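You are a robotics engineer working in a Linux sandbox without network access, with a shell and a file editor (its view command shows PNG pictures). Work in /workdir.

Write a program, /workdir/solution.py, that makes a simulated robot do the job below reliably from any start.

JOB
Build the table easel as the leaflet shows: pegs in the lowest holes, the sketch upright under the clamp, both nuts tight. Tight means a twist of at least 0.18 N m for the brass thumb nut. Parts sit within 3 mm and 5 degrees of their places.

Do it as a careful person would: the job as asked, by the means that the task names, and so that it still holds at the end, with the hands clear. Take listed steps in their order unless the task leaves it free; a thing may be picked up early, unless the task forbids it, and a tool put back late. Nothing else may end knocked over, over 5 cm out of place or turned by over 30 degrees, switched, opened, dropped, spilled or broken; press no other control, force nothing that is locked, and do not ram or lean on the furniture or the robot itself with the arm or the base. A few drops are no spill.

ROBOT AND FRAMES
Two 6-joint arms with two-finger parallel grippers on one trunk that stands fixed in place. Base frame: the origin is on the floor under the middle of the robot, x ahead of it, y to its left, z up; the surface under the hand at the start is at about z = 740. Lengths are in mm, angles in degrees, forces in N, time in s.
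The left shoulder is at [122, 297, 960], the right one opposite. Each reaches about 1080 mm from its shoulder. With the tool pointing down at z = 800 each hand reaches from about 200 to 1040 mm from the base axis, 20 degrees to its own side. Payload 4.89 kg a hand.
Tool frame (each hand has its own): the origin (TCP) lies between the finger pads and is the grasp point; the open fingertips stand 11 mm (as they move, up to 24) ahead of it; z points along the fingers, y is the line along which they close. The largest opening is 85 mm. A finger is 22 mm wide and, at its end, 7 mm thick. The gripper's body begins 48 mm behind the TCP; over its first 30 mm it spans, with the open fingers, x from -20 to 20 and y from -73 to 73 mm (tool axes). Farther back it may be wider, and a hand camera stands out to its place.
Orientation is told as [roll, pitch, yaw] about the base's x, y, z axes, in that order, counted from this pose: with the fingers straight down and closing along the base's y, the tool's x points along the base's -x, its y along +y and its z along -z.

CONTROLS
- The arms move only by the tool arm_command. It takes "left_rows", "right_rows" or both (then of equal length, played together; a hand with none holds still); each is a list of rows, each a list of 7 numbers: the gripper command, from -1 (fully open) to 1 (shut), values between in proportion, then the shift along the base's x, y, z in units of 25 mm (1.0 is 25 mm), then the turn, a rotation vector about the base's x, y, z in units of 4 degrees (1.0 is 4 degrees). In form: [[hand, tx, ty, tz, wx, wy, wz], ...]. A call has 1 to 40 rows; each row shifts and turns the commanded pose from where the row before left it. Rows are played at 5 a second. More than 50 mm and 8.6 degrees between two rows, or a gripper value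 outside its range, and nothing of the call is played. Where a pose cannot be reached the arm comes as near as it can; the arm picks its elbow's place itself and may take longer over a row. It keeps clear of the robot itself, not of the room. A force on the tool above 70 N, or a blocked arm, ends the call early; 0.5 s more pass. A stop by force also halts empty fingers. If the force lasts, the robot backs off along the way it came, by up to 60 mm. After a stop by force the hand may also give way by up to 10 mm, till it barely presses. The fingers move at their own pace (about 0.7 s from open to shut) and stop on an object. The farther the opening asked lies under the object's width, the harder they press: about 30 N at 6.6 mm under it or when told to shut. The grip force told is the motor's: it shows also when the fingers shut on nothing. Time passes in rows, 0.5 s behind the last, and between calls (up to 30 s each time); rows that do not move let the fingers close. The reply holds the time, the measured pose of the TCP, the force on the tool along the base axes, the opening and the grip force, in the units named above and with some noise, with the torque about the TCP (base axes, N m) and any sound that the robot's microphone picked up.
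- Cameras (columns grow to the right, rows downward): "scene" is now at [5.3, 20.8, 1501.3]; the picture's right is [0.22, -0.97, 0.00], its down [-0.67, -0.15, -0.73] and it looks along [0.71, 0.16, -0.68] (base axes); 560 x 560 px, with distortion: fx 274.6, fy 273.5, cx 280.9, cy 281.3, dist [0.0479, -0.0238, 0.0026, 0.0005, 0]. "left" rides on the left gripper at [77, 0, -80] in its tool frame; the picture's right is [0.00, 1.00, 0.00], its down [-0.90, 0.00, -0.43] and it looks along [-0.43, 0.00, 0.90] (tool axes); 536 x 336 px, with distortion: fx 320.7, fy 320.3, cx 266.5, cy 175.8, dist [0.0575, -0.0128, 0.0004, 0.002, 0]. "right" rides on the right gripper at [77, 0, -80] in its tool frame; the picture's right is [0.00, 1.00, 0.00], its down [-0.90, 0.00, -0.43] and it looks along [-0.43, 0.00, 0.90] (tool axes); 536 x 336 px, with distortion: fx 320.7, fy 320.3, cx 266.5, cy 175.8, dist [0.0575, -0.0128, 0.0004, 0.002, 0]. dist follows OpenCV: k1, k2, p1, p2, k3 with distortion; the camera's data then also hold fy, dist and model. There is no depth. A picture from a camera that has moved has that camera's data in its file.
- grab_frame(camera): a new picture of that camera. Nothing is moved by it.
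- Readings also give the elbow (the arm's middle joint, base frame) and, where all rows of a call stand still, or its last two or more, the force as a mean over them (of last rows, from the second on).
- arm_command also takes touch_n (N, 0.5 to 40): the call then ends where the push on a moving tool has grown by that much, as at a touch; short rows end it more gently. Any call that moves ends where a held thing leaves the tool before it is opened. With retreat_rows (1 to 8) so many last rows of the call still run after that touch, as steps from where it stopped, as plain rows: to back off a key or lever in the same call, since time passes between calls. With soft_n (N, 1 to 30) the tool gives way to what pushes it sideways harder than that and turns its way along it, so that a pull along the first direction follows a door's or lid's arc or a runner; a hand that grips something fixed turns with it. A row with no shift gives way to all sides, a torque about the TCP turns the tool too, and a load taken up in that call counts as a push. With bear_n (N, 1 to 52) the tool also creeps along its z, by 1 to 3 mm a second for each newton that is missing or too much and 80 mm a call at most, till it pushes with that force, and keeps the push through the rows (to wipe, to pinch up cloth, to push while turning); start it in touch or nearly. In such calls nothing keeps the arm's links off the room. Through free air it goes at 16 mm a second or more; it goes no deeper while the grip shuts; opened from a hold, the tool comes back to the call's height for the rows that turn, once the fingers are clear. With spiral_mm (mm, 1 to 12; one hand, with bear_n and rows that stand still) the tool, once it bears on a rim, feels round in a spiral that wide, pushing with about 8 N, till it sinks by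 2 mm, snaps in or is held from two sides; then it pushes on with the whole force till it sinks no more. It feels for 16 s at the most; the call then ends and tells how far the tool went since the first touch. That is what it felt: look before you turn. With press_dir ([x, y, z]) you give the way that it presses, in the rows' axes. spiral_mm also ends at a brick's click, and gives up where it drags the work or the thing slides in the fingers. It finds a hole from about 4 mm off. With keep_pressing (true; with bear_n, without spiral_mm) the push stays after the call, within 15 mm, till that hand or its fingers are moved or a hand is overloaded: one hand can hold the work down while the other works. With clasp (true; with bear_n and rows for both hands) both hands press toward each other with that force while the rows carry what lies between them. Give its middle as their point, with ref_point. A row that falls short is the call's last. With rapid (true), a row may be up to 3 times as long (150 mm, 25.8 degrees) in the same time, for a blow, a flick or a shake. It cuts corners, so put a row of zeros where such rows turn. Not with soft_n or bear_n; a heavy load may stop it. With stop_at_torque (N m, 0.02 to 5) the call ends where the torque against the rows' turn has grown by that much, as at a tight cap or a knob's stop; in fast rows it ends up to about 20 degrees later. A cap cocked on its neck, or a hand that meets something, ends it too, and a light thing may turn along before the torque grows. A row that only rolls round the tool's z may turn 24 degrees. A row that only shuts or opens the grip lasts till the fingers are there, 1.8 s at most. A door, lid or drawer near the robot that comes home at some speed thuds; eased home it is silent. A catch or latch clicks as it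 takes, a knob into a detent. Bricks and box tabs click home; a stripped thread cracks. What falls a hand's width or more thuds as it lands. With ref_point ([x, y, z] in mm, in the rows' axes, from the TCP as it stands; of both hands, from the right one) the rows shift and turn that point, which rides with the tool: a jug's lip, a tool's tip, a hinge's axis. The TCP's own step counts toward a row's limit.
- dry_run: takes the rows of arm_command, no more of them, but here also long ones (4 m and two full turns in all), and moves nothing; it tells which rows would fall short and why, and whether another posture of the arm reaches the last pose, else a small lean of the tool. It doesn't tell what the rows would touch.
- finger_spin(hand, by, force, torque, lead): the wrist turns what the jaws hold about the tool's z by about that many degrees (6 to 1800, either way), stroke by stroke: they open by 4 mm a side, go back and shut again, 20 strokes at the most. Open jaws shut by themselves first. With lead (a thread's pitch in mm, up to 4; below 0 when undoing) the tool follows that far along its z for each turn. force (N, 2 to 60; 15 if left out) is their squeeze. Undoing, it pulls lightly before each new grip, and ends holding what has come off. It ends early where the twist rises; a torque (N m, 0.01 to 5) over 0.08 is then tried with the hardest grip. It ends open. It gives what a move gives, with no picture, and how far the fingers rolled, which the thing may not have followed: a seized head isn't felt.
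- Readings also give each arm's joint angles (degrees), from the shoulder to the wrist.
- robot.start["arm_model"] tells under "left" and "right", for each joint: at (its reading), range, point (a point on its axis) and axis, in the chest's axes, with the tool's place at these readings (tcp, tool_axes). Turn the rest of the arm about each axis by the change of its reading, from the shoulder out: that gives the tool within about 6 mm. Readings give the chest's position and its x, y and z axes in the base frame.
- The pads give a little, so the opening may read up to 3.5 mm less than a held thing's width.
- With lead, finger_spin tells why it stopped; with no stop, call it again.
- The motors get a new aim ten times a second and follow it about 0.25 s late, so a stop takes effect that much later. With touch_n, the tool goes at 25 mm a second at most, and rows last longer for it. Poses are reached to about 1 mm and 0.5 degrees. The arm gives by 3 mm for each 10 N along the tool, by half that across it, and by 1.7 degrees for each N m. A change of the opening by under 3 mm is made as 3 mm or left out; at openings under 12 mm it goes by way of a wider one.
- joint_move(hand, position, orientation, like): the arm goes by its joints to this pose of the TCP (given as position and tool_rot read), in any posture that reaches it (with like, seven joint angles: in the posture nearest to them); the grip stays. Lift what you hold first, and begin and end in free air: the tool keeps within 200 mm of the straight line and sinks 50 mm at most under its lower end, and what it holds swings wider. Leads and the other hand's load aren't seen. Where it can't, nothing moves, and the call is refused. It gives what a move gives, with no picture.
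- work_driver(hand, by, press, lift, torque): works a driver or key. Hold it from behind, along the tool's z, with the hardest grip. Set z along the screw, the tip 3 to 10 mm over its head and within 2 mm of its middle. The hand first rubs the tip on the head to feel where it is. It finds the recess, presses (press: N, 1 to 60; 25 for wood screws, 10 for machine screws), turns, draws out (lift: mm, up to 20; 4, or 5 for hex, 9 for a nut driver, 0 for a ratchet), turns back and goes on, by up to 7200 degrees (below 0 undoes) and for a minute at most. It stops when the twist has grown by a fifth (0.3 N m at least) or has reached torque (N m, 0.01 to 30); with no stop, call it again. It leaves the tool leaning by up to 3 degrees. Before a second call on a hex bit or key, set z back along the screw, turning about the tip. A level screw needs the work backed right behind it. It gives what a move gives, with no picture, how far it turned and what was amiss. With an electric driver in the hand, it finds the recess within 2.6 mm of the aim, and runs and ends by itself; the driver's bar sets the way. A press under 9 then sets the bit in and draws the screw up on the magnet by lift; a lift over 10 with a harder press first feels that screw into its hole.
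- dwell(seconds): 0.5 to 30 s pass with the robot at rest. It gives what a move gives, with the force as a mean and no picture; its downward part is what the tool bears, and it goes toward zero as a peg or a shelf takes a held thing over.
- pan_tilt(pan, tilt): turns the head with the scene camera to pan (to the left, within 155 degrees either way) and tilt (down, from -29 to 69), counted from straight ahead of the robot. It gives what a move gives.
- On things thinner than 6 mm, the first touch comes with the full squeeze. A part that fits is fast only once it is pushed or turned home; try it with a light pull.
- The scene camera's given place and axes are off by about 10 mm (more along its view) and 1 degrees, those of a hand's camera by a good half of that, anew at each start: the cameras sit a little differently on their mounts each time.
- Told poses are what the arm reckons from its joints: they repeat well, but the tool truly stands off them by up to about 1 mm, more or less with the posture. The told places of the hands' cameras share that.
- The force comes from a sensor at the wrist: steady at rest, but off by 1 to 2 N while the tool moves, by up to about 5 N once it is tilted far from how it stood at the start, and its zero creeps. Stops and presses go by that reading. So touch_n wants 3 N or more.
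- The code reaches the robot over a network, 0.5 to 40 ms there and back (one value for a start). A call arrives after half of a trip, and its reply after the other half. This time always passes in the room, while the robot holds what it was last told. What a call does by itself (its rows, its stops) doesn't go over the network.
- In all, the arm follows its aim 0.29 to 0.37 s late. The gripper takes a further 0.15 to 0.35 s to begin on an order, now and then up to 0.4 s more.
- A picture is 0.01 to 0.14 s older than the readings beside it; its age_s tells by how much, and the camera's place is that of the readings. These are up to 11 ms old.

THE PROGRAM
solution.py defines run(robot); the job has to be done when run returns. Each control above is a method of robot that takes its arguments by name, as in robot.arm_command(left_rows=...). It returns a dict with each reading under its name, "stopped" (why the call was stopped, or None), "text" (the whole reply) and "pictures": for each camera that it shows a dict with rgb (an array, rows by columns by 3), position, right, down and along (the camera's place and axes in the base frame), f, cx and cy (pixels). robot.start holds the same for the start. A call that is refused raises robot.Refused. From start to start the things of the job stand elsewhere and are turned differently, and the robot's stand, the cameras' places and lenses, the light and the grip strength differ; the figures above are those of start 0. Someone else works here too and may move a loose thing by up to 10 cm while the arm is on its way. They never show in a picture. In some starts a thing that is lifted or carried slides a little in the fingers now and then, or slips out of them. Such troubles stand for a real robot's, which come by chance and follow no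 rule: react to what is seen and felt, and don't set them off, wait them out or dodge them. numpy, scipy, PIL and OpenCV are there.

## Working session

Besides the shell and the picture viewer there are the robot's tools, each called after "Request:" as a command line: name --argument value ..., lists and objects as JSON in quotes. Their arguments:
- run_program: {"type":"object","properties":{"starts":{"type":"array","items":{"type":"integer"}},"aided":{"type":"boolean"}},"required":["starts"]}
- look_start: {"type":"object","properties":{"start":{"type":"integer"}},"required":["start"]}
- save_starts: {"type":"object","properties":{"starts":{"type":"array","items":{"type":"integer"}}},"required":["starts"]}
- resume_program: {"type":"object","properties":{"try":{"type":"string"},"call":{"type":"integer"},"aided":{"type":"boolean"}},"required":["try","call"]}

Start 0 reads:
time_s: 0.0
left_position: [533.7, 508.6, 1076.5]
left_tool_rot: [0.0, 0.1, 0.1]
left_contact_force: [0.0, 0.0, 0.0]
left_ft_torque: [0.0, 0.0, 0.0]
left_width: 85.1
left_gripper_force: 0.0
left_joint angles: [-26.7, -3.1, 0.0, 102.8, 99.6, 90.0, -26.7]
left_elbow: [43.2, 403.1, 1383.8]
right_position: [604.5, -28.5, 995.0]
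right_tool_rot: [0.0, 0.0, 0.0]
right_contact_force: [0.0, 0.0, 0.0]
right_ft_torque: [0.0, 0.0, 0.0]
right_width: 85.1
right_gripper_force: 0.0
right_joint angles: [24.2, 25.1, 0.0, 80.8, 105.9, 90.0, 24.2]
right_elbow: [222.0, -340.0, 1344.9]
chest position: [0.1, 0.1, 959.9]
chest axes: [[1.0, 0.0, 0.0], [0.0, 1.0, 0.0], [0.0, 0.0, 1.0]]
head pan, tilt: [12.8, 43.2]
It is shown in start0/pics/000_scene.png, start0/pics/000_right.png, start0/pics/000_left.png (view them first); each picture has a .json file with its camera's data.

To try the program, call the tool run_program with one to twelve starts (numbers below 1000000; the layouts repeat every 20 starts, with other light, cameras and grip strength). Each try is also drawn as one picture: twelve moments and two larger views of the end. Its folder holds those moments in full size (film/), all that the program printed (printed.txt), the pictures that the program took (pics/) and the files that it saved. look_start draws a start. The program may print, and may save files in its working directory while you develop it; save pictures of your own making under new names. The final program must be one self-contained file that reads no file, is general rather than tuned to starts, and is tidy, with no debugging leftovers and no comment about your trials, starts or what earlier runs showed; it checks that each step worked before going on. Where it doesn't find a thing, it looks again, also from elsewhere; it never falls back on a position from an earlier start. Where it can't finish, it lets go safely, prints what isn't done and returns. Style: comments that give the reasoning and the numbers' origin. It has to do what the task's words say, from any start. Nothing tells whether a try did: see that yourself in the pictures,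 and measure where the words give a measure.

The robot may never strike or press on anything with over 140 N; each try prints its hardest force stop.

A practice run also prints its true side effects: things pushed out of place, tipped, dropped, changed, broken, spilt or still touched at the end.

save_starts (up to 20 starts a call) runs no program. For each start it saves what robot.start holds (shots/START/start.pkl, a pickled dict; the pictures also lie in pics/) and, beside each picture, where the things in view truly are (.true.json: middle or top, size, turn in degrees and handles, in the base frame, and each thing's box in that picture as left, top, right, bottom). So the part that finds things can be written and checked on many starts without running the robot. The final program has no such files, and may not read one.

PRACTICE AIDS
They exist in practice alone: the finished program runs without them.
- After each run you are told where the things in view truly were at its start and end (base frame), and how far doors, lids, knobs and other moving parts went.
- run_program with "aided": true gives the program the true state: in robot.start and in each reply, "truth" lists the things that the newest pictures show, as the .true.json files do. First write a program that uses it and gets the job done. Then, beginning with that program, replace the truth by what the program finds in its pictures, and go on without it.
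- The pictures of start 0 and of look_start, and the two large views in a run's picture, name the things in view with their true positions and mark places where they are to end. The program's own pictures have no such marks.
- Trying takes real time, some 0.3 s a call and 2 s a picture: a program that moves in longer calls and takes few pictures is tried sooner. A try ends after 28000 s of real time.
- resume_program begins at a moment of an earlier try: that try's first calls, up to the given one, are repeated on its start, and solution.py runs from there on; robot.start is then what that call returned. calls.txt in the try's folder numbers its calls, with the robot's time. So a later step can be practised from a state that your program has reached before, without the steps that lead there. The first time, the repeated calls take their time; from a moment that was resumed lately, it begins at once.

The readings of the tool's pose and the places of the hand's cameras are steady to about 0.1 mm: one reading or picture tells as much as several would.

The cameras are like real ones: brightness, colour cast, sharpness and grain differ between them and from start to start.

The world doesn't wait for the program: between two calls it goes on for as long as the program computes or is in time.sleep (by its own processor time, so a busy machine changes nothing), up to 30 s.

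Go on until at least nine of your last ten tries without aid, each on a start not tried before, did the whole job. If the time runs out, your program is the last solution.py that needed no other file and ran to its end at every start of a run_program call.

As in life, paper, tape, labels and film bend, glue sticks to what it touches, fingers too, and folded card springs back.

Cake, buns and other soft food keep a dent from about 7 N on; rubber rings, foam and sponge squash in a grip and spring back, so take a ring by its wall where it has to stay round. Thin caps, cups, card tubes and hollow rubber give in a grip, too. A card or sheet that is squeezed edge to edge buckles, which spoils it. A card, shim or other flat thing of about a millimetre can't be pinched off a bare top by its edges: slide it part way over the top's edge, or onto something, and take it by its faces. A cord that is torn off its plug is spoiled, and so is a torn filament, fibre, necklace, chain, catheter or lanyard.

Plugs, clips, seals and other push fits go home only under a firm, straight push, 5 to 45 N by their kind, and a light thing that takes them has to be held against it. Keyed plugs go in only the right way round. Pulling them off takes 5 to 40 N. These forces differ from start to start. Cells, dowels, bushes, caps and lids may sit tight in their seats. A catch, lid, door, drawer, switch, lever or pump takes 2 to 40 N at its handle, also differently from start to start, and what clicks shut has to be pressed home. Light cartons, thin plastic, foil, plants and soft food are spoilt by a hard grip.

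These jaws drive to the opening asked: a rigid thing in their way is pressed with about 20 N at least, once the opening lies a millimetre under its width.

```bash
cd /workdir; ls -laR . | head -50; cat start0/pics/*.json; nproc; free -g; python3 -c "import cv2, scipy, numpy; print(cv2.__version__, scipy.__version__, numpy.__version__)"
```

```text
.:
total 16
drwxr-xr-x  4 agent agent 4096 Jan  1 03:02 .
drwxr-xr-x 22 root  root  4096 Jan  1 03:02 ..
drwxr-xr-x  2 agent agent 4096 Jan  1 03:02 pics
drwxr-xr-x  3 agent agent 4096 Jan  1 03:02 start0

./pics:
total 8
drwxr-xr-x 2 agent agent 4096 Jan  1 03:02 .
drwxr-xr-x 4 agent agent 4096 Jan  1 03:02 ..

./start0:
total 12
drwxr-xr-x 3 agent agent 4096 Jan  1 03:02 .
drwxr-xr-x 4 agent agent 4096 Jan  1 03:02 ..
drwxr-xr-x 2 agent agent 4096 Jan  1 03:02 pics

./start0/pics:
total 844
drwxr-xr-x 2 agent agent   4096 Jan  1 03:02 .
drwxr-xr-x 3 agent agent   4096 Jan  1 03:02 ..
-rw-r--r-- 1 agent agent    271 Jan  1  1970 000_left.json
-rw-r--r-- 1 agent agent 206827 Jan  1  1970 000_left.png
-rw-r--r-- 1 agent agent    272 Jan  1  1970 000_right.json
-rw-r--r-- 1 agent agent 253527 Jan  1  1970 000_right.png
-rw-r--r-- 1 agent agent    269 Jan  1  1970 000_scene.json
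-rw-r--r-- 1 agent agent 378377 Jan  1  1970 000_scene.png
{"position": [457.4, 508.3, 1155.9], "right": [-0.0023, 1.0, -0.0019], "down": [0.9029, 0.0028, 0.4296], "along": [0.4297, -0.0008, -0.9029], "f": 320.7, "cx": 266.5, "cy": 175.8, "fy": 320.3, "dist": [0.0575, -0.0128, 0.0004, 0.002, 0], "model": "radial", "age_s": 0.04}{"position": [526.3, -27.3, 1076.2], "right": [-0.0014, 1.0, -0.0011], "down": [0.9024, 0.0018, 0.4311], "along": [0.4311, -0.0005, -0.9024], "f": 320.7, "cx": 266.5, "cy": 175.8, "fy": 320.3, "dist": [0.0575, -0.0128, 0.0004, 0.002, 0], "model": "radial", "age_s": 0.027}{"position": [5.3, 20.8, 1501.3], "right": [0.2224, -0.975, 0.0], "down": [-0.6674, -0.1522, -0.729], "along": [0.7107, 0.1621, -0.6845], "f": 274.6, "cx": 280.9, "cy": 281.3, "fy": 273.5, "dist": [0.0479, -0.0238, 0.0026, 0.0005, 0], "model": "radial", "age_s": 0.048}2
               total        used        free      shared  buff/cache   available
Mem:               3           0           3           0           0           3
Swap:              0           0           0
4.12.0 1.16.1 2.3.5
```

View /workdir/start0/pics/000_scene.png

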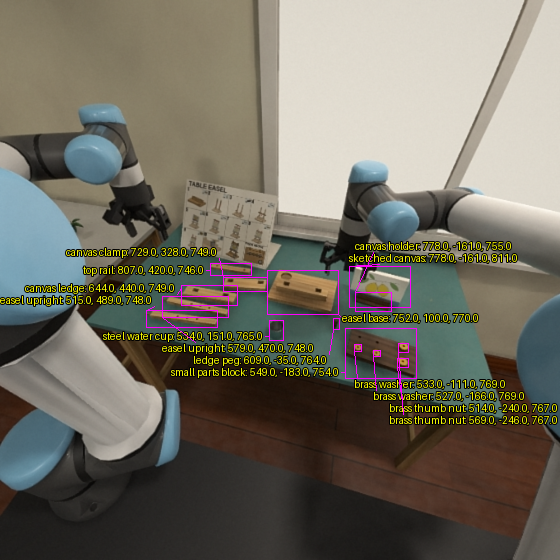

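View /workdir/start0/pics/000_right.png

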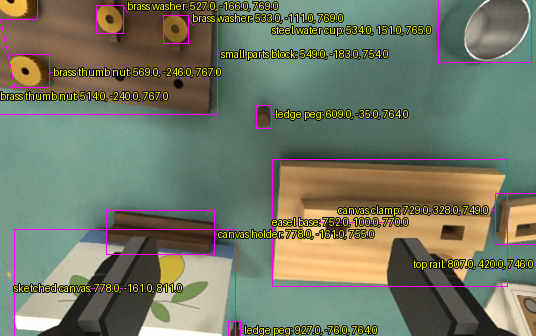

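View /workdir/start0/pics/000_left.png

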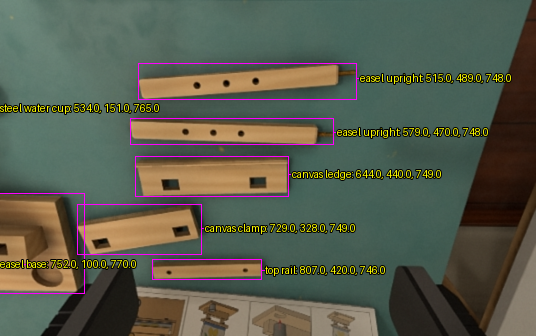

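Request:
save_starts --starts '[0,1,2,3,4,5,6,7,8,9,10,11,12,13,14,15,16,17,18,19]'

```text
shots/0: start.pkl, pics/000_scene.true.json, pics/000_right.true.json, pics/000_left.true.json
shots/1: start.pkl, pics/000_scene.true.json, pics/000_right.true.json, pics/000_left.true.json
shots/2: start.pkl, pics/000_scene.true.json, pics/000_right.true.json, pics/000_left.true.json
shots/3: start.pkl, pics/000_scene.true.json, pics/000_right.true.json, pics/000_left.true.json
shots/4: start.pkl, pics/000_scene.true.json, pics/000_right.true.json, pics/000_left.true.json
shots/5: start.pkl, pics/000_scene.true.json, pics/000_right.true.json, pics/000_left.true.json
shots/6: start.pkl, pics/000_scene.true.json, pics/000_right.true.json, pics/000_left.true.json
shots/7: start.pkl, pics/000_scene.true.json, pics/000_right.true.json, pics/000_left.true.json
shots/8: start.pkl, pics/000_scene.true.json, pics/000_right.true.json, pics/000_left.true.json
shots/9: start.pkl, pics/000_scene.true.json, pics/000_right.true.json, pics/000_left.true.json
shots/10: start.pkl, pics/000_scene.true.json, pics/000_right.true.json, pics/000_left.true.json
shots/11: start.pkl, pics/000_scene.true.json, pics/000_right.true.json, pics/000_left.true.json
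shots/12: start.pkl, pics/000_scene.true.json, pics/000_right.true.json, pics/000_left.true.json
shots/13: start.pkl, pics/000_scene.true.json, pics/000_right.true.json, pics/000_left.true.json
shots/14: start.pkl, pics/000_scene.true.json, pics/000_right.true.json, pics/000_left.true.json
shots/15: start.pkl, pics/000_scene.true.json, pics/000_right.true.json, pics/000_left.true.json
shots/16: start.pkl, pics/000_scene.true.json, pics/000_right.true.json, pics/000_left.true.json
shots/17: start.pkl, pics/000_scene.true.json, pics/000_right.true.json, pics/000_left.true.json
shots/18: start.pkl, pics/000_scene.true.json, pics/000_right.true.json, pics/000_left.true.json
shots/19: start.pkl, pics/000_scene.true.json, pics/000_right.true.json, pics/000_left.true.json
```

```bash
cd /workdir; ls -R shots/0; cat shots/0/pics/000_scene.true.json; echo; python3 -c "
import pickle
d=pickle.load(open('shots/0/start.pkl','rb'))
for k,v in d.items():
    if k=='pictures':
        for c,p in v.items(): print(c,{a:(b if a!='rgb' else b.shape) for a,b in p.items()})
    else: print(k,repr(v))
"
```

```text
shots/0:
pics
start.pkl

shots/0/pics:
000_left.json
000_left.png
000_left.true.json
000_right.json
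000_right.png
000_right.true.json
000_scene.json
000_scene.png
000_scene.true.json
{"time_s": 0.0, "things": [{"name": "easel base", "centre": [752.0, 100.0, 770.0], "size": [240.0, 160.0, 61.0], "yaw": 88.0, "tilt": 0, "foot_top_z": [740.0, 801.0], "box": [267, 270, 338, 314]}, {"name": "canvas ledge", "centre": [644.0, 440.0, 749.0], "size": [200.0, 50.0, 18.0], "yaw": -88.0, "tilt": 0, "foot_top_z": [740.0, 758.0], "box": [181, 285, 237, 305]}, {"name": "sketched canvas", "centre": [778.0, -161.0, 811.0], "size": [178.0, 16.0, 127.0], "yaw": -98.0, "tilt": 0, "foot_top_z": [748.0, 875.0], "box": [349, 266, 410, 307]}, {"name": "canvas clamp", "centre": [729.0, 328.0, 749.0], "size": [164.0, 50.0, 18.0], "yaw": -80.0, "tilt": 0, "foot_top_z": [740.0, 758.0], "box": [223, 277, 267, 291]}, {"name": "top rail", "centre": [807.0, 420.0, 746.0], "size": [170.0, 24.0, 12.0], "yaw": -88.0, "tilt": 0, "foot_top_z": [740.0, 752.0], "box": [210, 263, 251, 275]}, {"name": "steel water cup", "centre": [534.0, 151.0, 765.0], "size": [48.0, 47.0, 50.0], "yaw": -10.0, "tilt": 0, "foot_top_z": [740.0, 790.0], "box": [269, 320, 283, 340]}, {"name": "easel upright", "centre": [515.0, 489.0, 748.0], "size": [22.0, 16.0, 257.0], "yaw": 4.0, "tilt": 90, "foot_top_z": [740.0, 756.0], "box": [146, 310, 217, 327]}, {"name": "ledge peg", "centre": [927.0, -76.0, 764.0], "size": [14.0, 14.0, 48.0], "yaw": 23.0, "tilt": 0, "foot_top_z": [740.0, 788.0]}, {"name": "brass washer", "centre": [533.0, -111.0, 769.0], "size": [21.0, 21.0, 2.0], "yaw": -97.0, "tilt": 0, "foot_top_z": [768.0, 770.0], "box": [354, 344, 361, 351]}, {"name": "easel upright", "centre": [579.0, 470.0, 748.0], "size": [22.0, 16.0, 257.0], "yaw": -2.0, "tilt": 90, "foot_top_z": [740.0, 756.0], "box": [162, 296, 228, 317]}, {"name":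 "ledge peg", "centre": [609.0, -35.0, 764.0], "size": [14.0, 14.0, 48.0], "yaw": -93.0, "tilt": 0, "foot_top_z": [740.0, 788.0], "box": [333, 318, 339, 329]}, {"name": "brass washer", "centre": [527.0, -166.0, 769.0], "size": [21.0, 21.0, 2.0], "yaw": -97.0, "tilt": 0, "foot_top_z": [768.0, 770.0], "box": [373, 350, 380, 356]}, {"name": "brass thumb nut", "centre": [514.0, -240.0, 767.0], "size": [27.0, 27.0, 15.0], "yaw": -97.0, "tilt": 0, "foot_top_z": [760.0, 775.0], "box": [397, 358, 408, 367]}, {"name": "brass thumb nut", "centre": [569.0, -246.0, 767.0], "size": [27.0, 27.0, 15.0], "yaw": -97.0, "tilt": 0, "foot_top_z": [760.0, 775.0], "box": [398, 343, 408, 352]}, {"name": "small parts block", "centre": [549.0, -183.0, 754.0], "size": [200.0, 100.0, 28.0], "yaw": -97.0, "tilt": 0, "foot_top_z": [740.0, 768.0], "box": [345, 328, 416, 378]}, {"name": "canvas holder", "centre": [778.0, -161.0, 755.0], "size": [120.0, 70.0, 30.0], "yaw": -98.0, "tilt": 0, "foot_top_z": [740.0, 770.0], "box": [355, 292, 391, 311]}]}
stopped None
text 'time_s: 0.0\nleft_position: [533.7, 508.6, 1076.5]\nleft_tool_rot: [0.0, 0.1, 0.1]\nleft_contact_force: [0.0, 0.0, 0.0]\nleft_ft_torque: [0.0, 0.0, 0.0]\nleft_width: 85.1\nleft_gripper_force: 0.0\nleft_joint angles: [-26.7, -3.1, 0.0, 102.8, 99.6, 90.0, -26.7]\nleft_elbow: [43.2, 403.1, 1383.8]\nright_position: [604.5, -28.5, 995.0]\nright_tool_rot: [0.0, 0.0, 0.0]\nright_contact_force: [0.0, 0.0, 0.0]\nright_ft_torque: [0.0, 0.0, 0.0]\nright_width: 85.1\nright_gripper_force: 0.0\nright_joint angles: [24.2, 25.1, 0.0, 80.8, 105.9, 90.0, 24.2]\nright_elbow: [222.0, -340.0, 1344.9]\nchest position: [0.1, 0.1, 959.9]\nchest axes: [[1.0, 0.0, 0.0], [0.0, 1.0, 0.0], [0.0, 0.0, 1.0]]\nhead pan, tilt: [12.8, 43.2]'
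time_s 0.0
left_position [533.7, 508.6, 1076.5]
left_tool_rot [0.0, 0.1, 0.1]
left_contact_force [0.0, 0.0, 0.0]
left_ft_torque [0.0, 0.0, 0.0]
left_width 85.1
left_gripper_force 0.0
left_joint angles [-26.7, -3.1, 0.0, 102.8, 99.6, 90.0, -26.7]
left_elbow [43.2, 403.1, 1383.8]
right_position [604.5, -28.5, 995.0]
right_tool_rot [0.0, 0.0, 0.0]
right_contact_force [0.0, 0.0, 0.0]
right_ft_torque [0.0, 0.0, 0.0]
right_width 85.1
right_gripper_force 0.0
right_joint angles [24.2, 25.1, 0.0, 80.8, 105.9, 90.0, 24.2]
right_elbow [222.0, -340.0, 1344.9]
chest position [0.1, 0.1, 959.9]
chest axes [[1.0, 0.0, 0.0], [0.0, 1.0, 0.0], [0.0, 0.0, 1.0]]
head pan, tilt [12.8, 43.2]
scene {'position': array([   5.3,   20.8, 1501.3]), 'right': array([ 0.2224, -0.975 ,  0.    ]), 'down': array([-0.6674, -0.1522, -0.729 ]), 'along': array([ 0.7107,  0.1621, -0.6845]), 'f': 274.6, 'cx': 280.9, 'cy': 281.3, 'fy': 273.5, 'dist': array([ 0.0479, -0.0238,  0.0026,  0.0005,  0.    ]), 'model': 'radial', 'age_s': 0.048, 'rgb': (560, 560, 3)}
right {'position': array([ 526.3,  -27.3, 1076.2]), 'right': array([-0.0014,  1.    , -0.0011]), 'down': array([0.9024, 0.0018, 0.4311]), 'along': array([ 4.311e-01, -5.000e-04, -9.024e-01]), 'f': 320.7, 'cx': 266.5, 'cy': 175.8, 'fy': 320.3, 'dist': array([ 0.0575, -0.0128,  0.0004,  0.002 ,  0.    ]), 'model': 'radial', 'age_s': 0.027, 'rgb': (336, 536, 3)}
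left {'position': array([ 457.4,  508.3, 1155.9]), 'right': array([-0.0023,  1.    , -0.0019]), 'down': array([0.9029, 0.0028, 0.4296]), 'along': array([ 4.297e-01, -8.000e-04, -9.029e-01]), 'f': 320.7, 'cx': 266.5, 'cy': 175.8, 'fy': 320.3, 'dist': array([ 0.0575, -0.0128,  0.0004,  0.002 ,  0.    ]), 'model': 'radial', 'age_s': 0.04, 'rgb': (336, 536, 3)}
arm_model {'left': {'at': [-26.71, -3.11, 0.0, 102.77, 99.56, 90.01, -26.65], 'range': [[-170.0, 170.0], [-95.0, 112.0], [0.0, 0.0], [2.0, 164.0], [-66.0, 273.0], [-170.0, 170.0], [-175.0, 175.0]], 'point': [[60.0, 420.0, 0.0], [122.0, 296.7, 0.0], [122.0, 296.7, 0.0], [42.6, 403.4, 424.4], [387.8, 577.1, 358.6], [444.9, 463.7, 358.6], [534.0, 508.5, 258.4]], 'axis': [[0.0, 0.0, -1.0], [-0.4495, 0.8933, 0.0], [0.0, 0.0, 0.0], [-0.4495, 0.8933, 0.0], [0.4495, -0.8933, 0.0], [0.8933, 0.4495, -0.0018], [0.0017, 0.0006, 1.0]], 'slides': [False, False, False, False, False, False, False], 'tcp': [533.8, 508.5, 116.4], 'tool_axes': [[-1.0, -0.0011, 0.0017], [-0.0011, 1.0, -0.0006], [-0.0017, -0.0006, -1.0]]}, 'right': {'at': [24.17, 25.11, 0.0, 80.85, 105.93, 89.99, 24.17], 'range': [[-170.0, 170.0], [-95.0, 112.0], [0.0, 0.0], [2.0, 164.0], [-66.0, 273.0], [-170.0, 170.0], [-175.0, 175.0]], 'point': [[60.0, -420.0, 0.0], [3.5, -294.1, 0.0], [3.5, -294.1, 0.0], [221.7, -339.8, 384.8], [565.5, -185.5, 277.1], [513.5, -69.6, 277.1], [604.7, -28.6, 177.1]], 'axis': [[0.0, 0.0, 1.0], [-0.4095, 0.9123, 0.0], [0.0, 0.0, 0.0], [-0.4095, 0.9123, 0.0], [0.4095, -0.9123, 0.0], [-0.9123, -0.4095, 0.0004], [-0.0004, 0.0, -1.0]], 'slides': [False, False, False, False, False, False, False], 'tcp': [604.6, -28.6, 35.0], 'tool_axes': [[-1.0, -0.0001, 0.0004], [-0.0001, 1.0, 0.0], [-0.0004, 0.0, -1.0]]}}
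```

```bash
cd /workdir; python3 -c "
import cv2,numpy as np
ims=[cv2.imread(f'shots/{i}/pics/000_scene.png')[120:440,80:520] for i in range(20)]
for k in range(2):
    rows=[np.hstack(ims[k*10+r*3:k*10+r*3+3]) for r in range(3)]
    cv2.imwrite(f'm{k}.png',np.vstack(rows))
"
python3 -c "
import json
for i in range(20):
    d=json.load(open(f'shots/{i}/pics/000_scene.true.json'))
    print('--',i)
    for t in sorted(d['things'],key=lambda t:t['name']): print('  ',t['name'],t['centre'],t['size'],t['yaw'],t['tilt'],t['foot_top_z'], 'box' in t, {k:v for k,v in t.items() if k not in ('name','centre','size','yaw','tilt','foot_top_z','box')})
" | head -120
```

```text
-- 0
   brass thumb nut [514.0, -240.0, 767.0] [27.0, 27.0, 15.0] -97.0 0 [760.0, 775.0] True {}
   brass thumb nut [569.0, -246.0, 767.0] [27.0, 27.0, 15.0] -97.0 0 [760.0, 775.0] True {}
   brass washer [533.0, -111.0, 769.0] [21.0, 21.0, 2.0] -97.0 0 [768.0, 770.0] True {}
   brass washer [527.0, -166.0, 769.0] [21.0, 21.0, 2.0] -97.0 0 [768.0, 770.0] True {}
   canvas clamp [729.0, 328.0, 749.0] [164.0, 50.0, 18.0] -80.0 0 [740.0, 758.0] True {}
   canvas holder [778.0, -161.0, 755.0] [120.0, 70.0, 30.0] -98.0 0 [740.0, 770.0] True {}
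   canvas ledge [644.0, 440.0, 749.0] [200.0, 50.0, 18.0] -88.0 0 [740.0, 758.0] True {}
   easel base [752.0, 100.0, 770.0] [240.0, 160.0, 61.0] 88.0 0 [740.0, 801.0] True {}
   easel upright [515.0, 489.0, 748.0] [22.0, 16.0, 257.0] 4.0 90 [740.0, 756.0] True {}
   easel upright [579.0, 470.0, 748.0] [22.0, 16.0, 257.0] -2.0 90 [740.0, 756.0] True {}
   ledge peg [927.0, -76.0, 764.0] [14.0, 14.0, 48.0] 23.0 0 [740.0, 788.0] False {}
   ledge peg [609.0, -35.0, 764.0] [14.0, 14.0, 48.0] -93.0 0 [740.0, 788.0] True {}
   sketched canvas [778.0, -161.0, 811.0] [178.0, 16.0, 127.0] -98.0 0 [748.0, 875.0] True {}
   small parts block [549.0, -183.0, 754.0] [200.0, 100.0, 28.0] -97.0 0 [740.0, 768.0] True {}
   steel water cup [534.0, 151.0, 765.0] [48.0, 47.0, 50.0] -10.0 0 [740.0, 790.0] True {}
   top rail [807.0, 420.0, 746.0] [170.0, 24.0, 12.0] -88.0 0 [740.0, 752.0] True {}
-- 1
   brass thumb nut [750.0, -369.0, 767.0] [27.0, 27.0, 15.0] -83.0 0 [760.0, 775.0] True {}
   brass thumb nut [806.0, -361.0, 767.0] [27.0, 27.0, 15.0] -83.0 0 [760.0, 775.0] True {}
   brass washer [737.0, -239.0, 769.0] [21.0, 21.0, 2.0] -83.0 0 [768.0, 770.0] False {}
   brass washer [744.0, -294.0, 769.0] [21.0, 21.0, 2.0] -83.0 0 [768.0, 770.0] False {}
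   canvas clamp [879.0, 247.0, 749.0] [164.0, 50.0, 18.0] -99.0 0 [740.0, 758.0] True {}
   canvas ledge [789.0, 325.0, 749.0] [200.0, 50.0, 18.0] -91.0 0 [740.0, 758.0] True {}
   easel base [820.0, -38.0, 770.0] [240.0, 160.0, 61.0] -57.0 0 [740.0, 801.0] True {}
   easel upright [635.0, 279.0, 748.0] [22.0, 16.0, 257.0] 1.0 90 [740.0, 756.0] True {}
   easel upright [686.0, 250.0, 748.0] [22.0, 16.0, 257.0] 0.0 90 [740.0, 756.0] True {}
   ledge peg [653.0, -72.0, 764.0] [14.0, 14.0, 48.0] 18.0 0 [740.0, 788.0] True {}
   ledge peg [637.0, -152.0, 764.0] [14.0, 14.0, 48.0] 119.0 0 [740.0, 788.0] True {}
   sketched canvas [934.0, -282.0, 811.0] [178.0, 16.0, 127.0] -60.0 0 [748.0, 875.0] True {}
   small parts block [770.0, -305.0, 754.0] [200.0, 100.0, 28.0] -83.0 0 [740.0, 768.0] True {}
   steel water cup [635.0, -282.0, 765.0] [48.0, 47.0, 50.0] 2.0 0 [740.0, 790.0] True {}
   top rail [975.0, 246.0, 746.0] [170.0, 24.0, 12.0] -88.0 0 [740.0, 752.0] True {}
-- 2
   brass thumb nut [679.0, -408.0, 767.0] [27.0, 27.0, 15.0] -87.0 0 [760.0, 775.0] True {}
   brass thumb nut [735.0, -405.0, 767.0] [27.0, 27.0, 15.0] -87.0 0 [760.0, 775.0] True {}
   brass washer [677.0, -278.0, 769.0] [21.0, 21.0, 2.0] -87.0 0 [768.0, 770.0] False {}
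   brass washer [679.0, -333.0, 769.0] [21.0, 21.0, 2.0] -87.0 0 [768.0, 770.0] True {}
   canvas clamp [908.0, 265.0, 749.0] [164.0, 50.0, 18.0] -95.0 0 [740.0, 758.0] True {}
   canvas holder [898.0, -240.0, 755.0] [120.0, 70.0, 30.0] -118.0 0 [740.0, 770.0] True {}
   canvas ledge [744.0, 293.0, 749.0] [200.0, 50.0, 18.0] -91.0 0 [740.0, 758.0] True {}
   easel base [864.0, -30.0, 770.0] [240.0, 160.0, 61.0] -2.0 0 [740.0, 801.0] True {}
   easel upright [594.0, 305.0, 748.0] [22.0, 16.0, 257.0] 0.0 90 [740.0, 756.0] True {}
   easel upright [665.0, 318.0, 748.0] [22.0, 16.0, 257.0] 6.0 90 [740.0, 756.0] True {}
   ledge peg [685.0, -205.0, 764.0] [14.0, 14.0, 48.0] -137.0 0 [740.0, 788.0] True {}
   ledge peg [690.0, -41.0, 764.0] [14.0, 14.0, 48.0] -59.0 0 [740.0, 788.0] True {}
   sketched canvas [898.0, -240.0, 811.0] [178.0, 16.0, 127.0] -118.0 0 [748.0, 875.0] True {}
   small parts block [704.0, -346.0, 754.0] [200.0, 100.0, 28.0] -87.0 0 [740.0, 768.0] True {}
   steel water cup [670.0, 77.0, 765.0] [48.0, 47.0, 50.0] 1.0 0 [740.0, 790.0] True {}
   top rail [805.0, 100.0, 746.0] [170.0, 24.0, 12.0] 169.0 0 [740.0, 752.0] True {}
-- 3
   brass thumb nut [567.0, -306.0, 767.0] [27.0, 27.0, 15.0] -89.0 0 [760.0, 775.0] True {}
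   brass thumb nut [623.0, -305.0, 767.0] [27.0, 27.0, 15.0] -89.0 0 [760.0, 775.0] True {}
   brass washer [568.0, -176.0, 769.0] [21.0, 21.0, 2.0] -89.0 0 [768.0, 770.0] True {}
   brass washer [569.0, -231.0, 769.0] [21.0, 21.0, 2.0] -89.0 0 [768.0, 770.0] True {}
   canvas clamp [789.0, 333.0, 749.0] [164.0, 50.0, 18.0] -89.0 0 [740.0, 758.0] True {}
   canvas ledge [695.0, 394.0, 749.0] [200.0, 50.0, 18.0] 89.0 0 [740.0, 758.0] True {}
   easel base [697.0, 21.0, 770.0] [240.0, 160.0, 61.0] -61.0 0 [740.0, 801.0] True {}
   easel upright [537.0, 342.0, 748.0] [22.0, 16.0, 257.0] 12.0 90 [740.0, 756.0] True {}
   easel upright [610.0, 311.0, 748.0] [22.0, 16.0, 257.0] 2.0 90 [740.0, 756.0] True {}
   ledge peg [878.0, -40.0, 764.0] [14.0, 14.0, 48.0] -96.0 0 [740.0, 788.0] True {}
   ledge peg [899.0, -111.0, 764.0] [14.0, 14.0, 48.0] 118.0 0 [740.0, 788.0] True {}
   sketched canvas [832.0, -257.0, 811.0] [178.0, 16.0, 127.0] -76.0 0 [748.0, 875.0] True {}
   small parts block [593.0, -246.0, 754.0] [200.0, 100.0, 28.0] -89.0 0 [740.0, 768.0] True {}
   steel water cup [726.0, -384.0, 765.0] [48.0, 47.0, 50.0] -4.0 0 [740.0, 790.0] True {}
   top rail [853.0, 297.0, 746.0] [170.0, 24.0, 12.0] -91.0 0 [740.0, 752.0] True {}
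-- 4
   brass thumb nut [691.0, -250.0, 767.0] [27.0, 27.0, 15.0] -92.0 0 [760.0, 775.0] True {}
   brass thumb nut [747.0, -252.0, 767.0] [27.0, 27.0, 15.0] -92.0 0 [760.0, 775.0] True {}
   brass washer [700.0, -121.0, 769.0] [21.0, 21.0, 2.0] -92.0 0 [768.0, 770.0] False {}
   brass washer [698.0, -176.0, 769.0] [21.0, 21.0, 2.0] -92.0 0 [768.0, 770.0] False {}
   canvas clamp [907.0, 445.0, 749.0] [164.0, 50.0, 18.0] 89.0 0 [740.0, 758.0] True {}
   canvas holder [860.0, -167.0, 755.0] [120.0, 70.0, 30.0] -92.0 0 [740.0, 770.0] True {}
   canvas ledge [810.0, 353.0, 749.0] [200.0, 50.0, 18.0] -107.0 0 [740.0, 758.0] True {}
   easel base [846.0, 64.0, 770.0] [240.0, 160.0, 61.0] -88.0 0 [740.0, 801.0] True {}
   easel upright [635.0, 396.0, 748.0] [22.0, 16.0, 257.0] 5.0 90 [740.0, 756.0] True {}
   easel upright [708.0, 421.0, 748.0] [22.0, 16.0, 257.0] 4.0 90 [740.0, 756.0] True {}
   ledge peg [619.0, -163.0, 764.0] [14.0, 14.0, 48.0] 67.0 0 [740.0, 788.0] True {}
   sketched canvas [860.0, -167.0, 811.0] [178.0, 16.0, 127.0] -92.0 0 [748.0, 875.0] True {}
   small parts block [721.0, -191.0, 754.0] [200.0, 100.0, 28.0] -92.0 0 [740.0, 768.0] True {}
   steel water cup [645.0, 161.0, 765.0] [48.0, 47.0, 50.0] -95.0 0 [740.0, 790.0] True {}
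   top rail [965.0, 323.0, 746.0] [170.0, 24.0, 12.0] 90.0 0 [740.0, 752.0] True {}
-- 5
   brass thumb nut [551.0, -177.0, 767.0] [27.0, 27.0, 15.0] -105.0 0 [760.0, 775.0] True {}
   brass thumb nut [605.0, -192.0, 767.0] [27.0, 27.0, 15.0] -105.0 0 [760.0, 775.0] True {}
   brass washer [588.0, -53.0, 769.0] [21.0, 21.0, 2.0] -105.0 0 [768.0, 770.0] True {}
   brass washer [574.0, -106.0, 769.0] [21.0, 21.0, 2.0] -105.0 0 [768.0, 770.0] True {}
   canvas clamp [839.0, 271.0, 749.0] [164.0, 50.0, 18.0] -84.0 0 [740.0, 758.0] True {}
   canvas holder [866.0, -171.0, 755.0] [120.0, 70.0, 30.0] -80.0 0 [740.0, 770.0] True {}
   canvas ledge [689.0, 314.0, 749.0] [200.0, 50.0, 18.0] -86.0 0 [740.0, 758.0] True {}
   easel base [932.0, 49.0, 770.0] [240.0, 160.0, 61.0] -175.0 0 [740.0, 801.0] True {}
   easel upright [583.0, 435.0, 748.0] [22.0, 16.0, 257.0] -1.0 90 [740.0, 756.0] True {}
   easel upright [627.0, 383.0, 748.0] [22.0, 16.0, 257.0] 1.0 90 [740.0, 756.0] True {}
   ledge peg [561.0, -305.0, 764.0] [14.0, 14.0, 48.0] 68.0 0 [740.0, 788.0] True {}
   ledge peg [698.0, -190.0, 764.0] [14.0, 14.0, 48.0] -15.0 0 [740.0, 788.0] True {}
   sketched canvas [866.0, -171.0, 811.0] [178.0, 16.0, 127.0] -80.0 0 [748.0, 875.0] True {}
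   small parts block [593.0, -126.0, 754.0] [200.0, 100.0, 28.0] -105.0 0 [740.0, 768.0] True {}
   steel water cup [735.0, 87.0, 765.0] [48.0, 47.0, 50.0] 91.0 0 [740.0, 790.0] True {}
   top rail [858.0, 476.0, 746.0] [170.0, 24.0, 12.0] -99.0 0 [740.0, 752.0] True {}
-- 6
   brass thumb nut [636.0, -391.0, 767.0] [27.0, 27.0, 15.0] -90.0 0 [760.0, 775.0] True {}
   brass thumb nut [692.0, -391.0, 767.0] [27.0, 27.0, 15.0] -90.0 0 [760.0, 775.0] True {}
   brass washer [640.0, -261.0, 769.0] [21.0, 21.0, 2.0] -90.0 0 [768.0, 770.0] True {}
   brass washer [640.0, -316.0, 769.0] [21.0, 21.0, 2.0] -90.0 0 [768.0, 770.0] True {}
   canvas clamp [822.0, 295.0, 749.0] [164.0, 50.0, 18.0] -90.0 0 [740.0, 758.0] True {}
   canvas ledge [752.0, 315.0, 749.0] [200.0, 50.0, 18.0] -89.0 0 [740.0, 758.0] True {}
   easel base [816.0, 26.0, 770.0] [240.0, 160.0, 61.0] -82.0 0 [740.0, 801.0] True {}
   easel upright [575.0, 291.0, 748.0] [22.0, 16.0, 257.0] 7.0 90 [740.0, 756.0] True {}
   easel upright [639.0, 329.0, 748.0] [22.0, 16.0, 257.0] 5.0 90 [740.0, 756.0] True {}
   ledge peg [767.0, -135.0, 764.0] [14.0, 14.0, 48.0] -99.0 0 [740.0, 788.0] True {}
   ledge peg [695.0, -151.0, 764.0] [14.0, 14.0, 48.0] 86.0 0 [740.0, 788.0] True {}
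   sketched canvas [828.0, -266.0, 811.0] [178.0, 16.0, 127.0] -109.0 0 [748.0, 875.0] True {}
   small parts block [664.0, -331.0, 754.0] [200.0, 100.0, 28.0] -90.0 0 [740.0, 768.0] True {}
   steel water cup [669.0, 1.0, 765.0] [48.0, 47.0, 50.0] -102.0 0 [740.0, 790.0] True {}
   top rail [879.0, 314.0, 746.0] [170.0, 24.0, 12.0] -90.0 0 [740.0, 752.0] True {}
-- 7
   brass thumb nut [543.0, -347.0, 767.0] [27.0, 27.0, 15.0] -92.0 0 [760.0, 775.0] True {}
   brass thumb nut [599.0, -349.0, 767.0] [27.0, 27.0, 15.0] -92.0 0 [760.0, 775.0] True {}
   brass washer [553.0, -217.0, 769.0] [21.0, 21.0, 2.0] -92.0 0 [768.0, 770.0] True {}
   brass washer [550.0, -272.0, 769.0] [21.0, 21.0, 2.0] -92.0 0 [768.0, 770.0] True {}Traceback (most recent call last):
  File "<string>", line 6, in <module>
    for t in sorted(d['things'],key=lambda t:t['name']): print('  ',t['name'],t['centre'],t['size'],t['yaw'],t['tilt'],t['foot_top_z'], 'box' in t, {k:v for k,v in t.items() if k not in ('name','centre','size','yaw','tilt','foot_top_z','box')})
                                                         ~~~~~^^^^^^^^^^^^^^^^^^^^^^^^^^^^^^^^^^^^^^^^^^^^^^^^^^^^^^^^^^^^^^^^^^^^^^^^^^^^^^^^^^^^^^^^^^^^^^^^^^^^^^^^^^^^^^^^^^^^^^^^^^^^^^^^^^^^^^^^^^^^^^^^^^^^^^^^^^^^^^^^^^^^^^^^^^^^^^^^^^^^^^
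BrokenPipeError: [Errno 32] Broken pipe
```

View /workdir/m0.png

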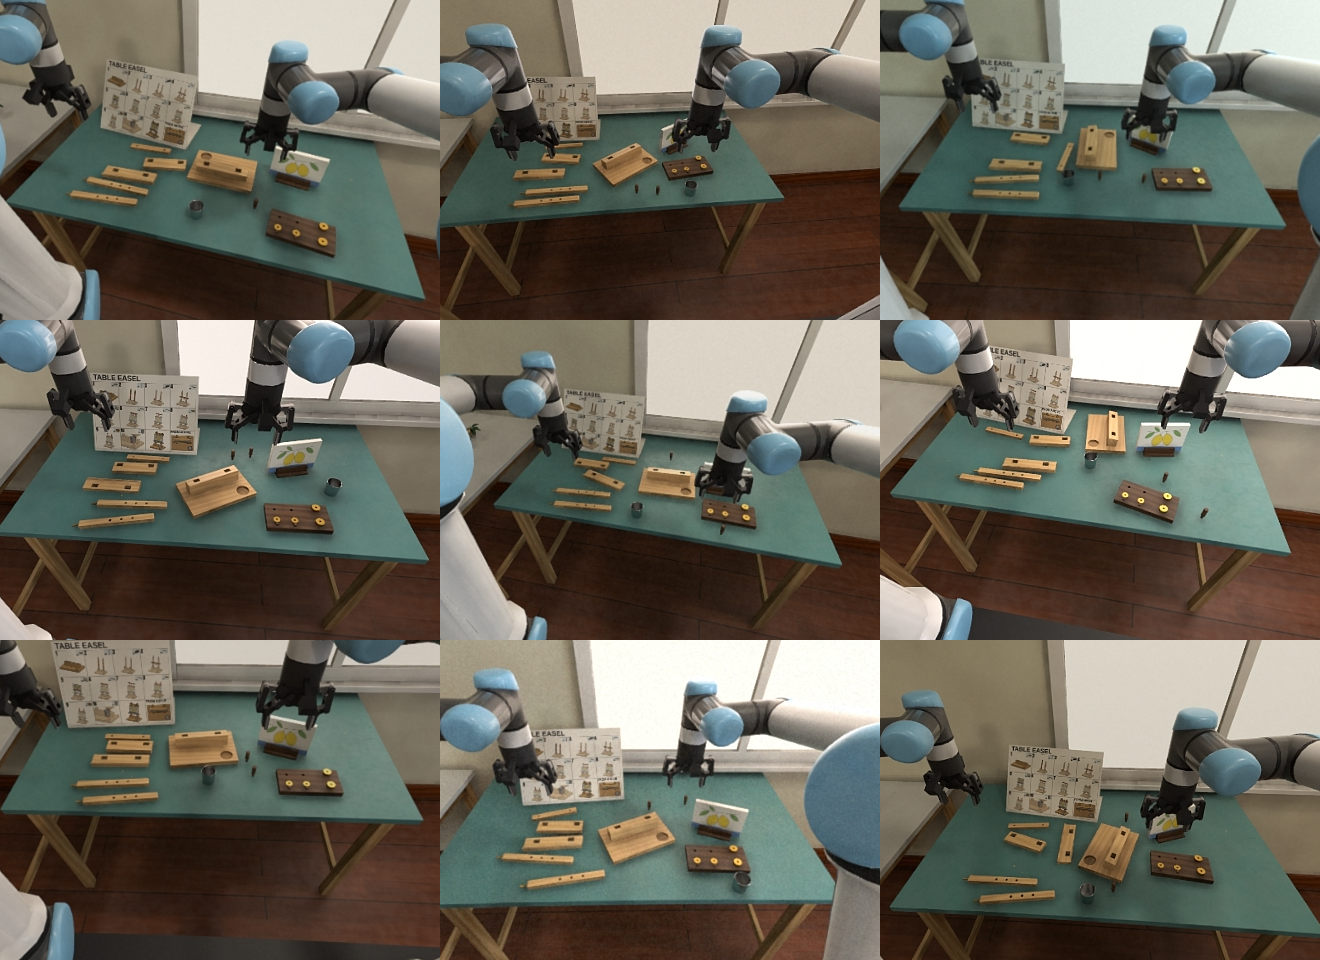

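View /workdir/m1.png

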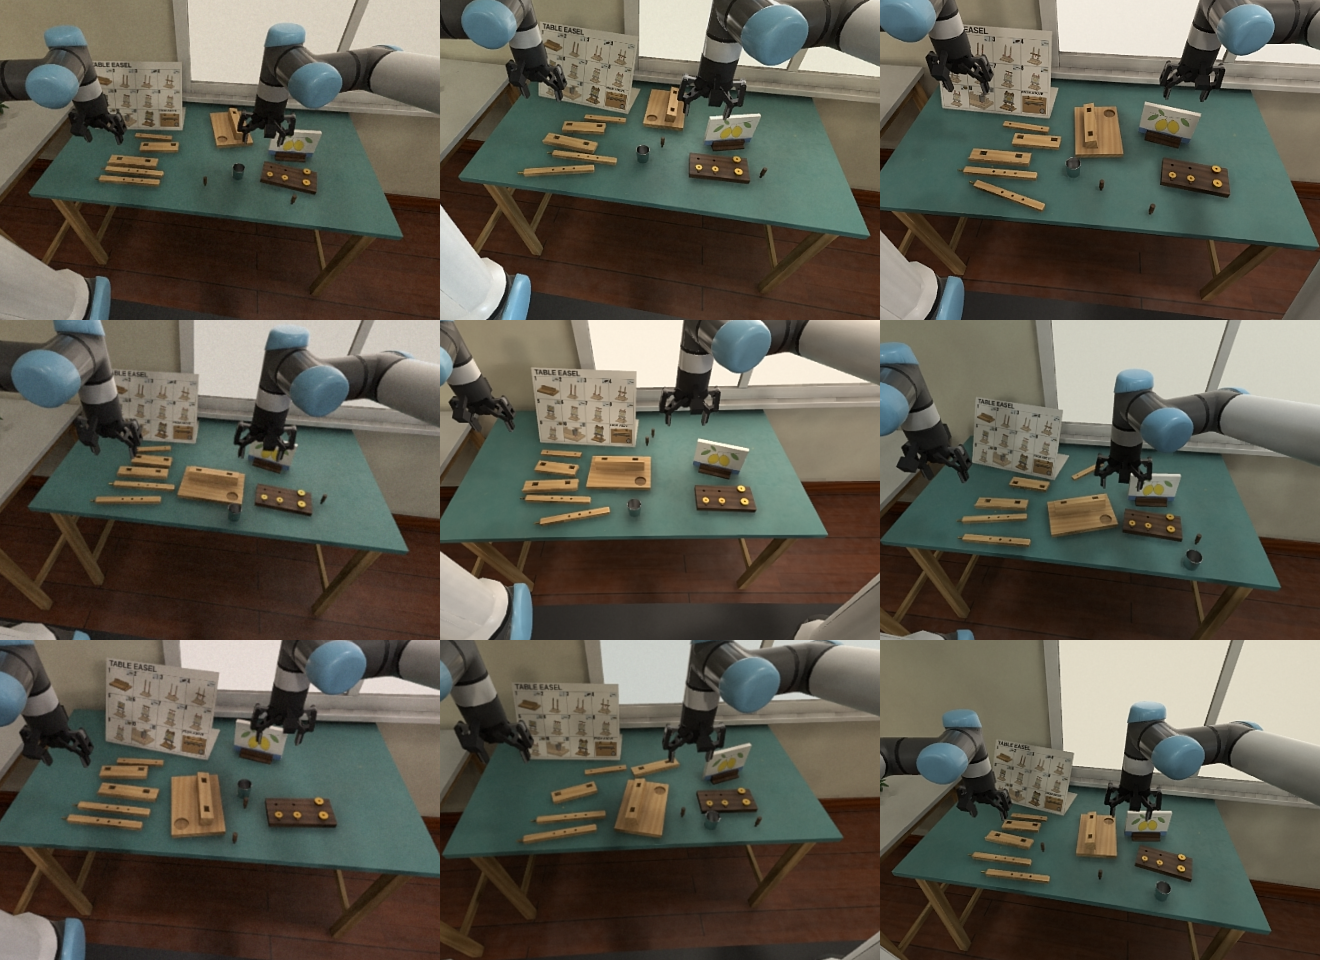

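```bash
cd /workdir; python3 -c "
import json
for i in range(20):
    T={}
    for c in ('scene','left','right'):
        d=json.load(open(f'shots/{i}/pics/000_{c}.true.json'))
        for t in d['things']: T[(t['name'],tuple(t['centre']))]=t
    s=''
    for k,t in sorted(T.items()):
        n=t['name']
        if 'brass' in n or 'holder' in n: continue
        s+='%s(%d,%d,%d%s) '%({'easel base':'BASE','canvas ledge':'led','canvas clamp':'cla','top rail':'rail','steel water cup':'cup','easel upright':'up','ledge peg':'peg','small parts block':'blk','sketched canvas':'can'}.get(n,n),t['centre'][0],t['centre'][1],t['yaw'],'' if t['tilt'] in (0,) or 'upr' in n else ' T%d'%t['tilt'])
    print(i,s, set(t['foot_top_z'][0] for t in T.values() if t['name']=='easel base'))
"; cat shots/0/pics/000_left.true.json | head -c 600
```

```text
0 cla(729,328,-80) led(644,440,-88) BASE(752,100,88) up(515,489,4) up(579,470,-2) peg(609,-35,-93) peg(927,-76,23) can(778,-161,-98) blk(549,-183,-97) cup(534,151,-10) rail(807,420,-88)  {740.0}
1 cla(879,247,-99) led(789,325,-91) BASE(820,-38,-57) up(635,279,1) up(686,250,0) peg(637,-152,119) peg(653,-72,18) can(934,-282,-60) blk(770,-305,-83) cup(635,-282,2) rail(975,246,-88)  {740.0}
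2 cla(908,265,-95) led(744,293,-91) BASE(864,-30,-2) up(594,305,0) up(665,318,6) peg(685,-205,-137) peg(690,-41,-59) can(898,-240,-118) blk(704,-346,-87) cup(670,77,1) rail(805,100,169)  {740.0}
3 cla(789,333,-89) led(695,394,89) BASE(697,21,-61) up(537,342,12) up(610,311,2) peg(878,-40,-96) peg(899,-111,118) can(832,-257,-76) blk(593,-246,-89) cup(726,-384,-4) rail(853,297,-91)  {740.0}
4 cla(907,445,89) led(810,353,-107) BASE(846,64,-88) up(635,396,5) up(708,421,4) peg(619,-163,67) can(860,-167,-92) blk(721,-191,-92) cup(645,161,-95) rail(965,323,90)  {740.0}
5 cla(839,271,-84) led(689,314,-86) BASE(932,49,-175) up(583,435,-1) up(627,383,1) peg(561,-305,68) peg(698,-190,-15) can(866,-171,-80) blk(593,-126,-105) cup(735,87,91) rail(858,476,-99)  {740.0}
6 cla(822,295,-90) led(752,315,-89) BASE(816,26,-82) up(575,291,7) up(639,329,5) peg(695,-151,86) peg(767,-135,-99) can(828,-266,-109) blk(664,-331,-90) cup(669,1,-102) rail(879,314,-90)  {740.0}
7 cla(726,270,-90) led(650,279,-86) BASE(677,-16,-66) up(497,214,9) up(580,326,-4) peg(833,-70,4) peg(866,-225,-84) can(709,-314,-109) blk(574,-288,-92) cup(470,-336,32) rail(802,309,-73)  {740.0}
8 cla(715,286,-109) led(723,120,179) BASE(692,-49,160) up(476,262,8) up(536,330,-1) peg(522,-54,177) peg(869,-120,-12) can(800,-282,-69) blk(633,-292,-96) cup(491,28,-113) rail(811,295,-85)  {740.0}
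9 cla(737,431,-78) led(907,143,162) BASE(631,122,-179) up(532,382,5) up(656,430,2) peg(534,13,11) peg(790,-22,148) can(904,-28,-100) blk(658,-128,-89) cup(543,-47,104) rail(846,450,-82)  {740.0}
10 cla(777,324,-83) led(679,411,-89) BASE(947,27,-166) up(577,401,2) up(625,399,0) peg(558,-217,132) peg(599,98,5) can(806,-231,-88) blk(675,-215,-100) cup(663,-22,-105) rail(845,370,-90)  {740.0}
11 cla(778,351,-84) led(691,379,-96) BASE(955,42,179) up(552,381,14) up(627,316,0) peg(647,-314,-147) peg(736,35,-122) can(794,-204,-75) blk(658,-170,-89) cup(662,98,145) rail(849,283,-88)  {740.0}
12 cla(673,224,-90) led(592,332,-90) BASE(748,18,7) up(450,277,-16) up(526,324,0) peg(431,-156,61) peg(500,-10,25) can(746,-218,-104) blk(573,-299,-98) cup(557,82,-164) rail(743,278,-96)  {740.0}
13 cla(826,320,-90) led(753,339,-86) BASE(719,50,-93) up(599,361,8) up(678,324,3) peg(693,-359,126) peg(916,-47,-69) can(884,-173,-107) blk(686,-218,-96) cup(584,-39,-134) rail(906,344,-77)  {740.0}
14 cla(675,341,-100) led(590,346,-88) BASE(650,87,-92) up(452,242,11) up(526,317,-3) peg(813,-24,-92) peg(866,-50,180) can(666,-290,-109) blk(520,-293,-93) cup(472,29,-60) rail(761,340,-96)  {740.0}
15 cla(815,360,85) led(693,437,-87) BASE(676,118,-71) up(522,402,1) up(613,445,10) peg(603,-283,20) can(792,-144,-85) blk(660,-141,-94) cup(518,-251,14) rail(940,123,-45)  {740.0}
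16 cla(735,363,-86) led(645,326,-94) BASE(609,91,-171) up(515,378,-3) up(568,365,-3) peg(477,-33,-153) peg(611,-65,-133) can(872,-110,-106) blk(599,-232,-86) cup(671,-60,-176) rail(795,320,-90)  {740.0}
17 cla(720,214,-72) led(856,-106,-73) BASE(638,-43,-13) up(531,250,9) up(601,223,4) peg(538,-425,73) peg(591,-178,-110) can(797,-374,-72) blk(650,-350,-90) cup(549,-270,-154) rail(846,101,-82)  {740.0}
18 cla(782,408,-88) led(696,429,-97) BASE(787,67,5) up(528,339,1) up(593,429,0) peg(571,32,144) peg(662,272,9) can(826,-137,-80) blk(682,-201,-101) cup(540,-180,-5) rail(850,396,-89)  {740.0}
19 cla(730,357,-86) led(652,422,-89) BASE(619,76,-84) up(508,367,3) up(575,370,-4) peg(800,62,-117) peg(917,-123,40) can(764,-170,-86) blk(575,-174,-85) cup(474,-3,-31) rail(791,379,-89)  {740.0}
{"time_s": 0.0, "things": [{"name": "easel base", "centre": [752.0, 100.0, 770.0], "size": [240.0, 160.0, 61.0], "yaw": 88.0, "tilt": 0, "foot_top_z": [740.0, 801.0], "box": [-26, 193, 84, 293]}, {"name": "canvas ledge", "centre": [644.0, 440.0, 749.0], "size": [200.0, 50.0, 18.0], "yaw": -88.0, "tilt": 0, "foot_top_z": [740.0, 758.0], "box": [135, 156, 288, 196]}, {"name": "sketched canvas", "centre": [778.0, -161.0, 811.0], "size": [178.0, 16.0, 127.0], "yaw": -98.0, "tilt": 0, "foot_top_z": [748.0, 875.0]}, {"name": "canvas clamp", "centre": [729.0, 328.0, 749.0], "size": [164.0, 50.0, 18.0
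```

Request:
look_start --start 14

```text
time_s: 0.0
left_position: [576.6, 418.6, 1040.9]
left_tool_rot: [0.0, 0.0, 0.0]
left_contact_force: [0.0, 0.0, 0.0]
left_ft_torque: [0.0, 0.0, 0.0]
left_width: 85.1
left_gripper_force: 0.0
left_joint angles: [-14.9, 2.7, 0.0, 102.3, 105.0, 90.0, -14.8]
left_elbow: [81.1, 418.0, 1384.9]
right_position: [547.7, -119.9, 1075.9]
right_tool_rot: [-0.1, 0.1, 0.0]
right_contact_force: [0.0, 0.0, 0.0]
right_ft_torque: [0.0, 0.0, 0.0]
right_width: 85.1
right_gripper_force: 0.1
right_joint angles: [18.1, 9.5, 0.0, 89.5, 98.9, 90.0, 18.1]
right_elbow: [123.9, -392.2, 1379.3]
chest position: [-0.0, -0.1, 960.1]
chest axes: [[1.0, 0.0, 0.0], [0.0, 1.0, 0.0], [0.0, 0.0, 1.0]]
head pan, tilt: [-0.8, 50.6]
pictures: runs/002_start14/pics/000_scene.png, runs/002_start14/pics/000_right.png, runs/002_start14/pics/000_left.png
```

View /workdir/runs/002_start14/pics/000_scene.png

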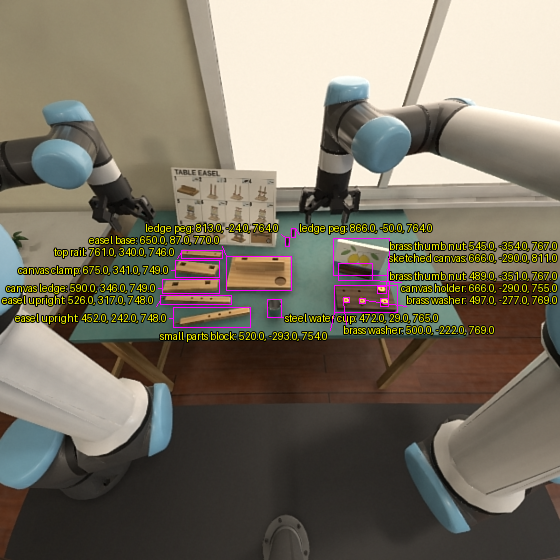

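```bash
cd /workdir; mkdir -p dev; cat > dev/geo.py <<'E'
import numpy as np, cv2, json, pickle
def cam_from_json(p):
    d=json.load(open(p)); 
    for k in ('position','right','down','along','dist'): d[k]=np.array(d[k],float)
    d['rgb']=cv2.imread(p.replace('.json','.png'))[:,:,::-1].copy()
    return d
def K(c): return np.array([[c['f'],0,c['cx']],[0,c['fy'],c['cy']],[0,0,1.]])
def Rc(c): return np.array([c['right'],c['down'],c['along']]).T
def ray(c,uv):
    p=cv2.undistortPoints(np.array(uv,float).reshape(-1,1,2),K(c),c['dist']).reshape(-1,2)
    return np.c_[p,np.ones(len(p))]@Rc(c).T
def onz(c,uv,z):
    r=ray(c,uv); return c['position']+r*((z-c['position'][2])/r[:,2:3])
def proj(c,P):
    P=(np.array(P,float).reshape(-1,3)-c['position'])@Rc(c)
    return cv2.projectPoints(P,np.zeros(3),np.zeros(3),K(c),c['dist'])[0].reshape(-1,2)
E
python3 -c "
import sys; sys.path.insert(0,'dev')
from geo import *
c=cam_from_json('shots/14/pics/000_scene.json')
print(onz(c,[(178,248),(277,246)],740))
for z in (950,1000,1020,1050): print(onz(c,[(171,168),(275,172)],z))
"
```

```text
[[807.32296198 429.38732217 740.        ]
 [814.58251098   3.99578623 740.        ]]
[[1087.9959889   459.62297276  950.        ]
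 [1051.36244222    8.94333675  950.        ]]
[[ 987.17167562  416.92254905 1000.        ]
 [ 953.93263846    8.00344269 1000.        ]]
[[ 946.84195031  399.84237956 1020.        ]
 [ 914.96071695    7.62748506 1020.        ]]
[[ 886.34736234  374.22212533 1050.        ]
 [ 856.5028347     7.06354862 1050.        ]]
```

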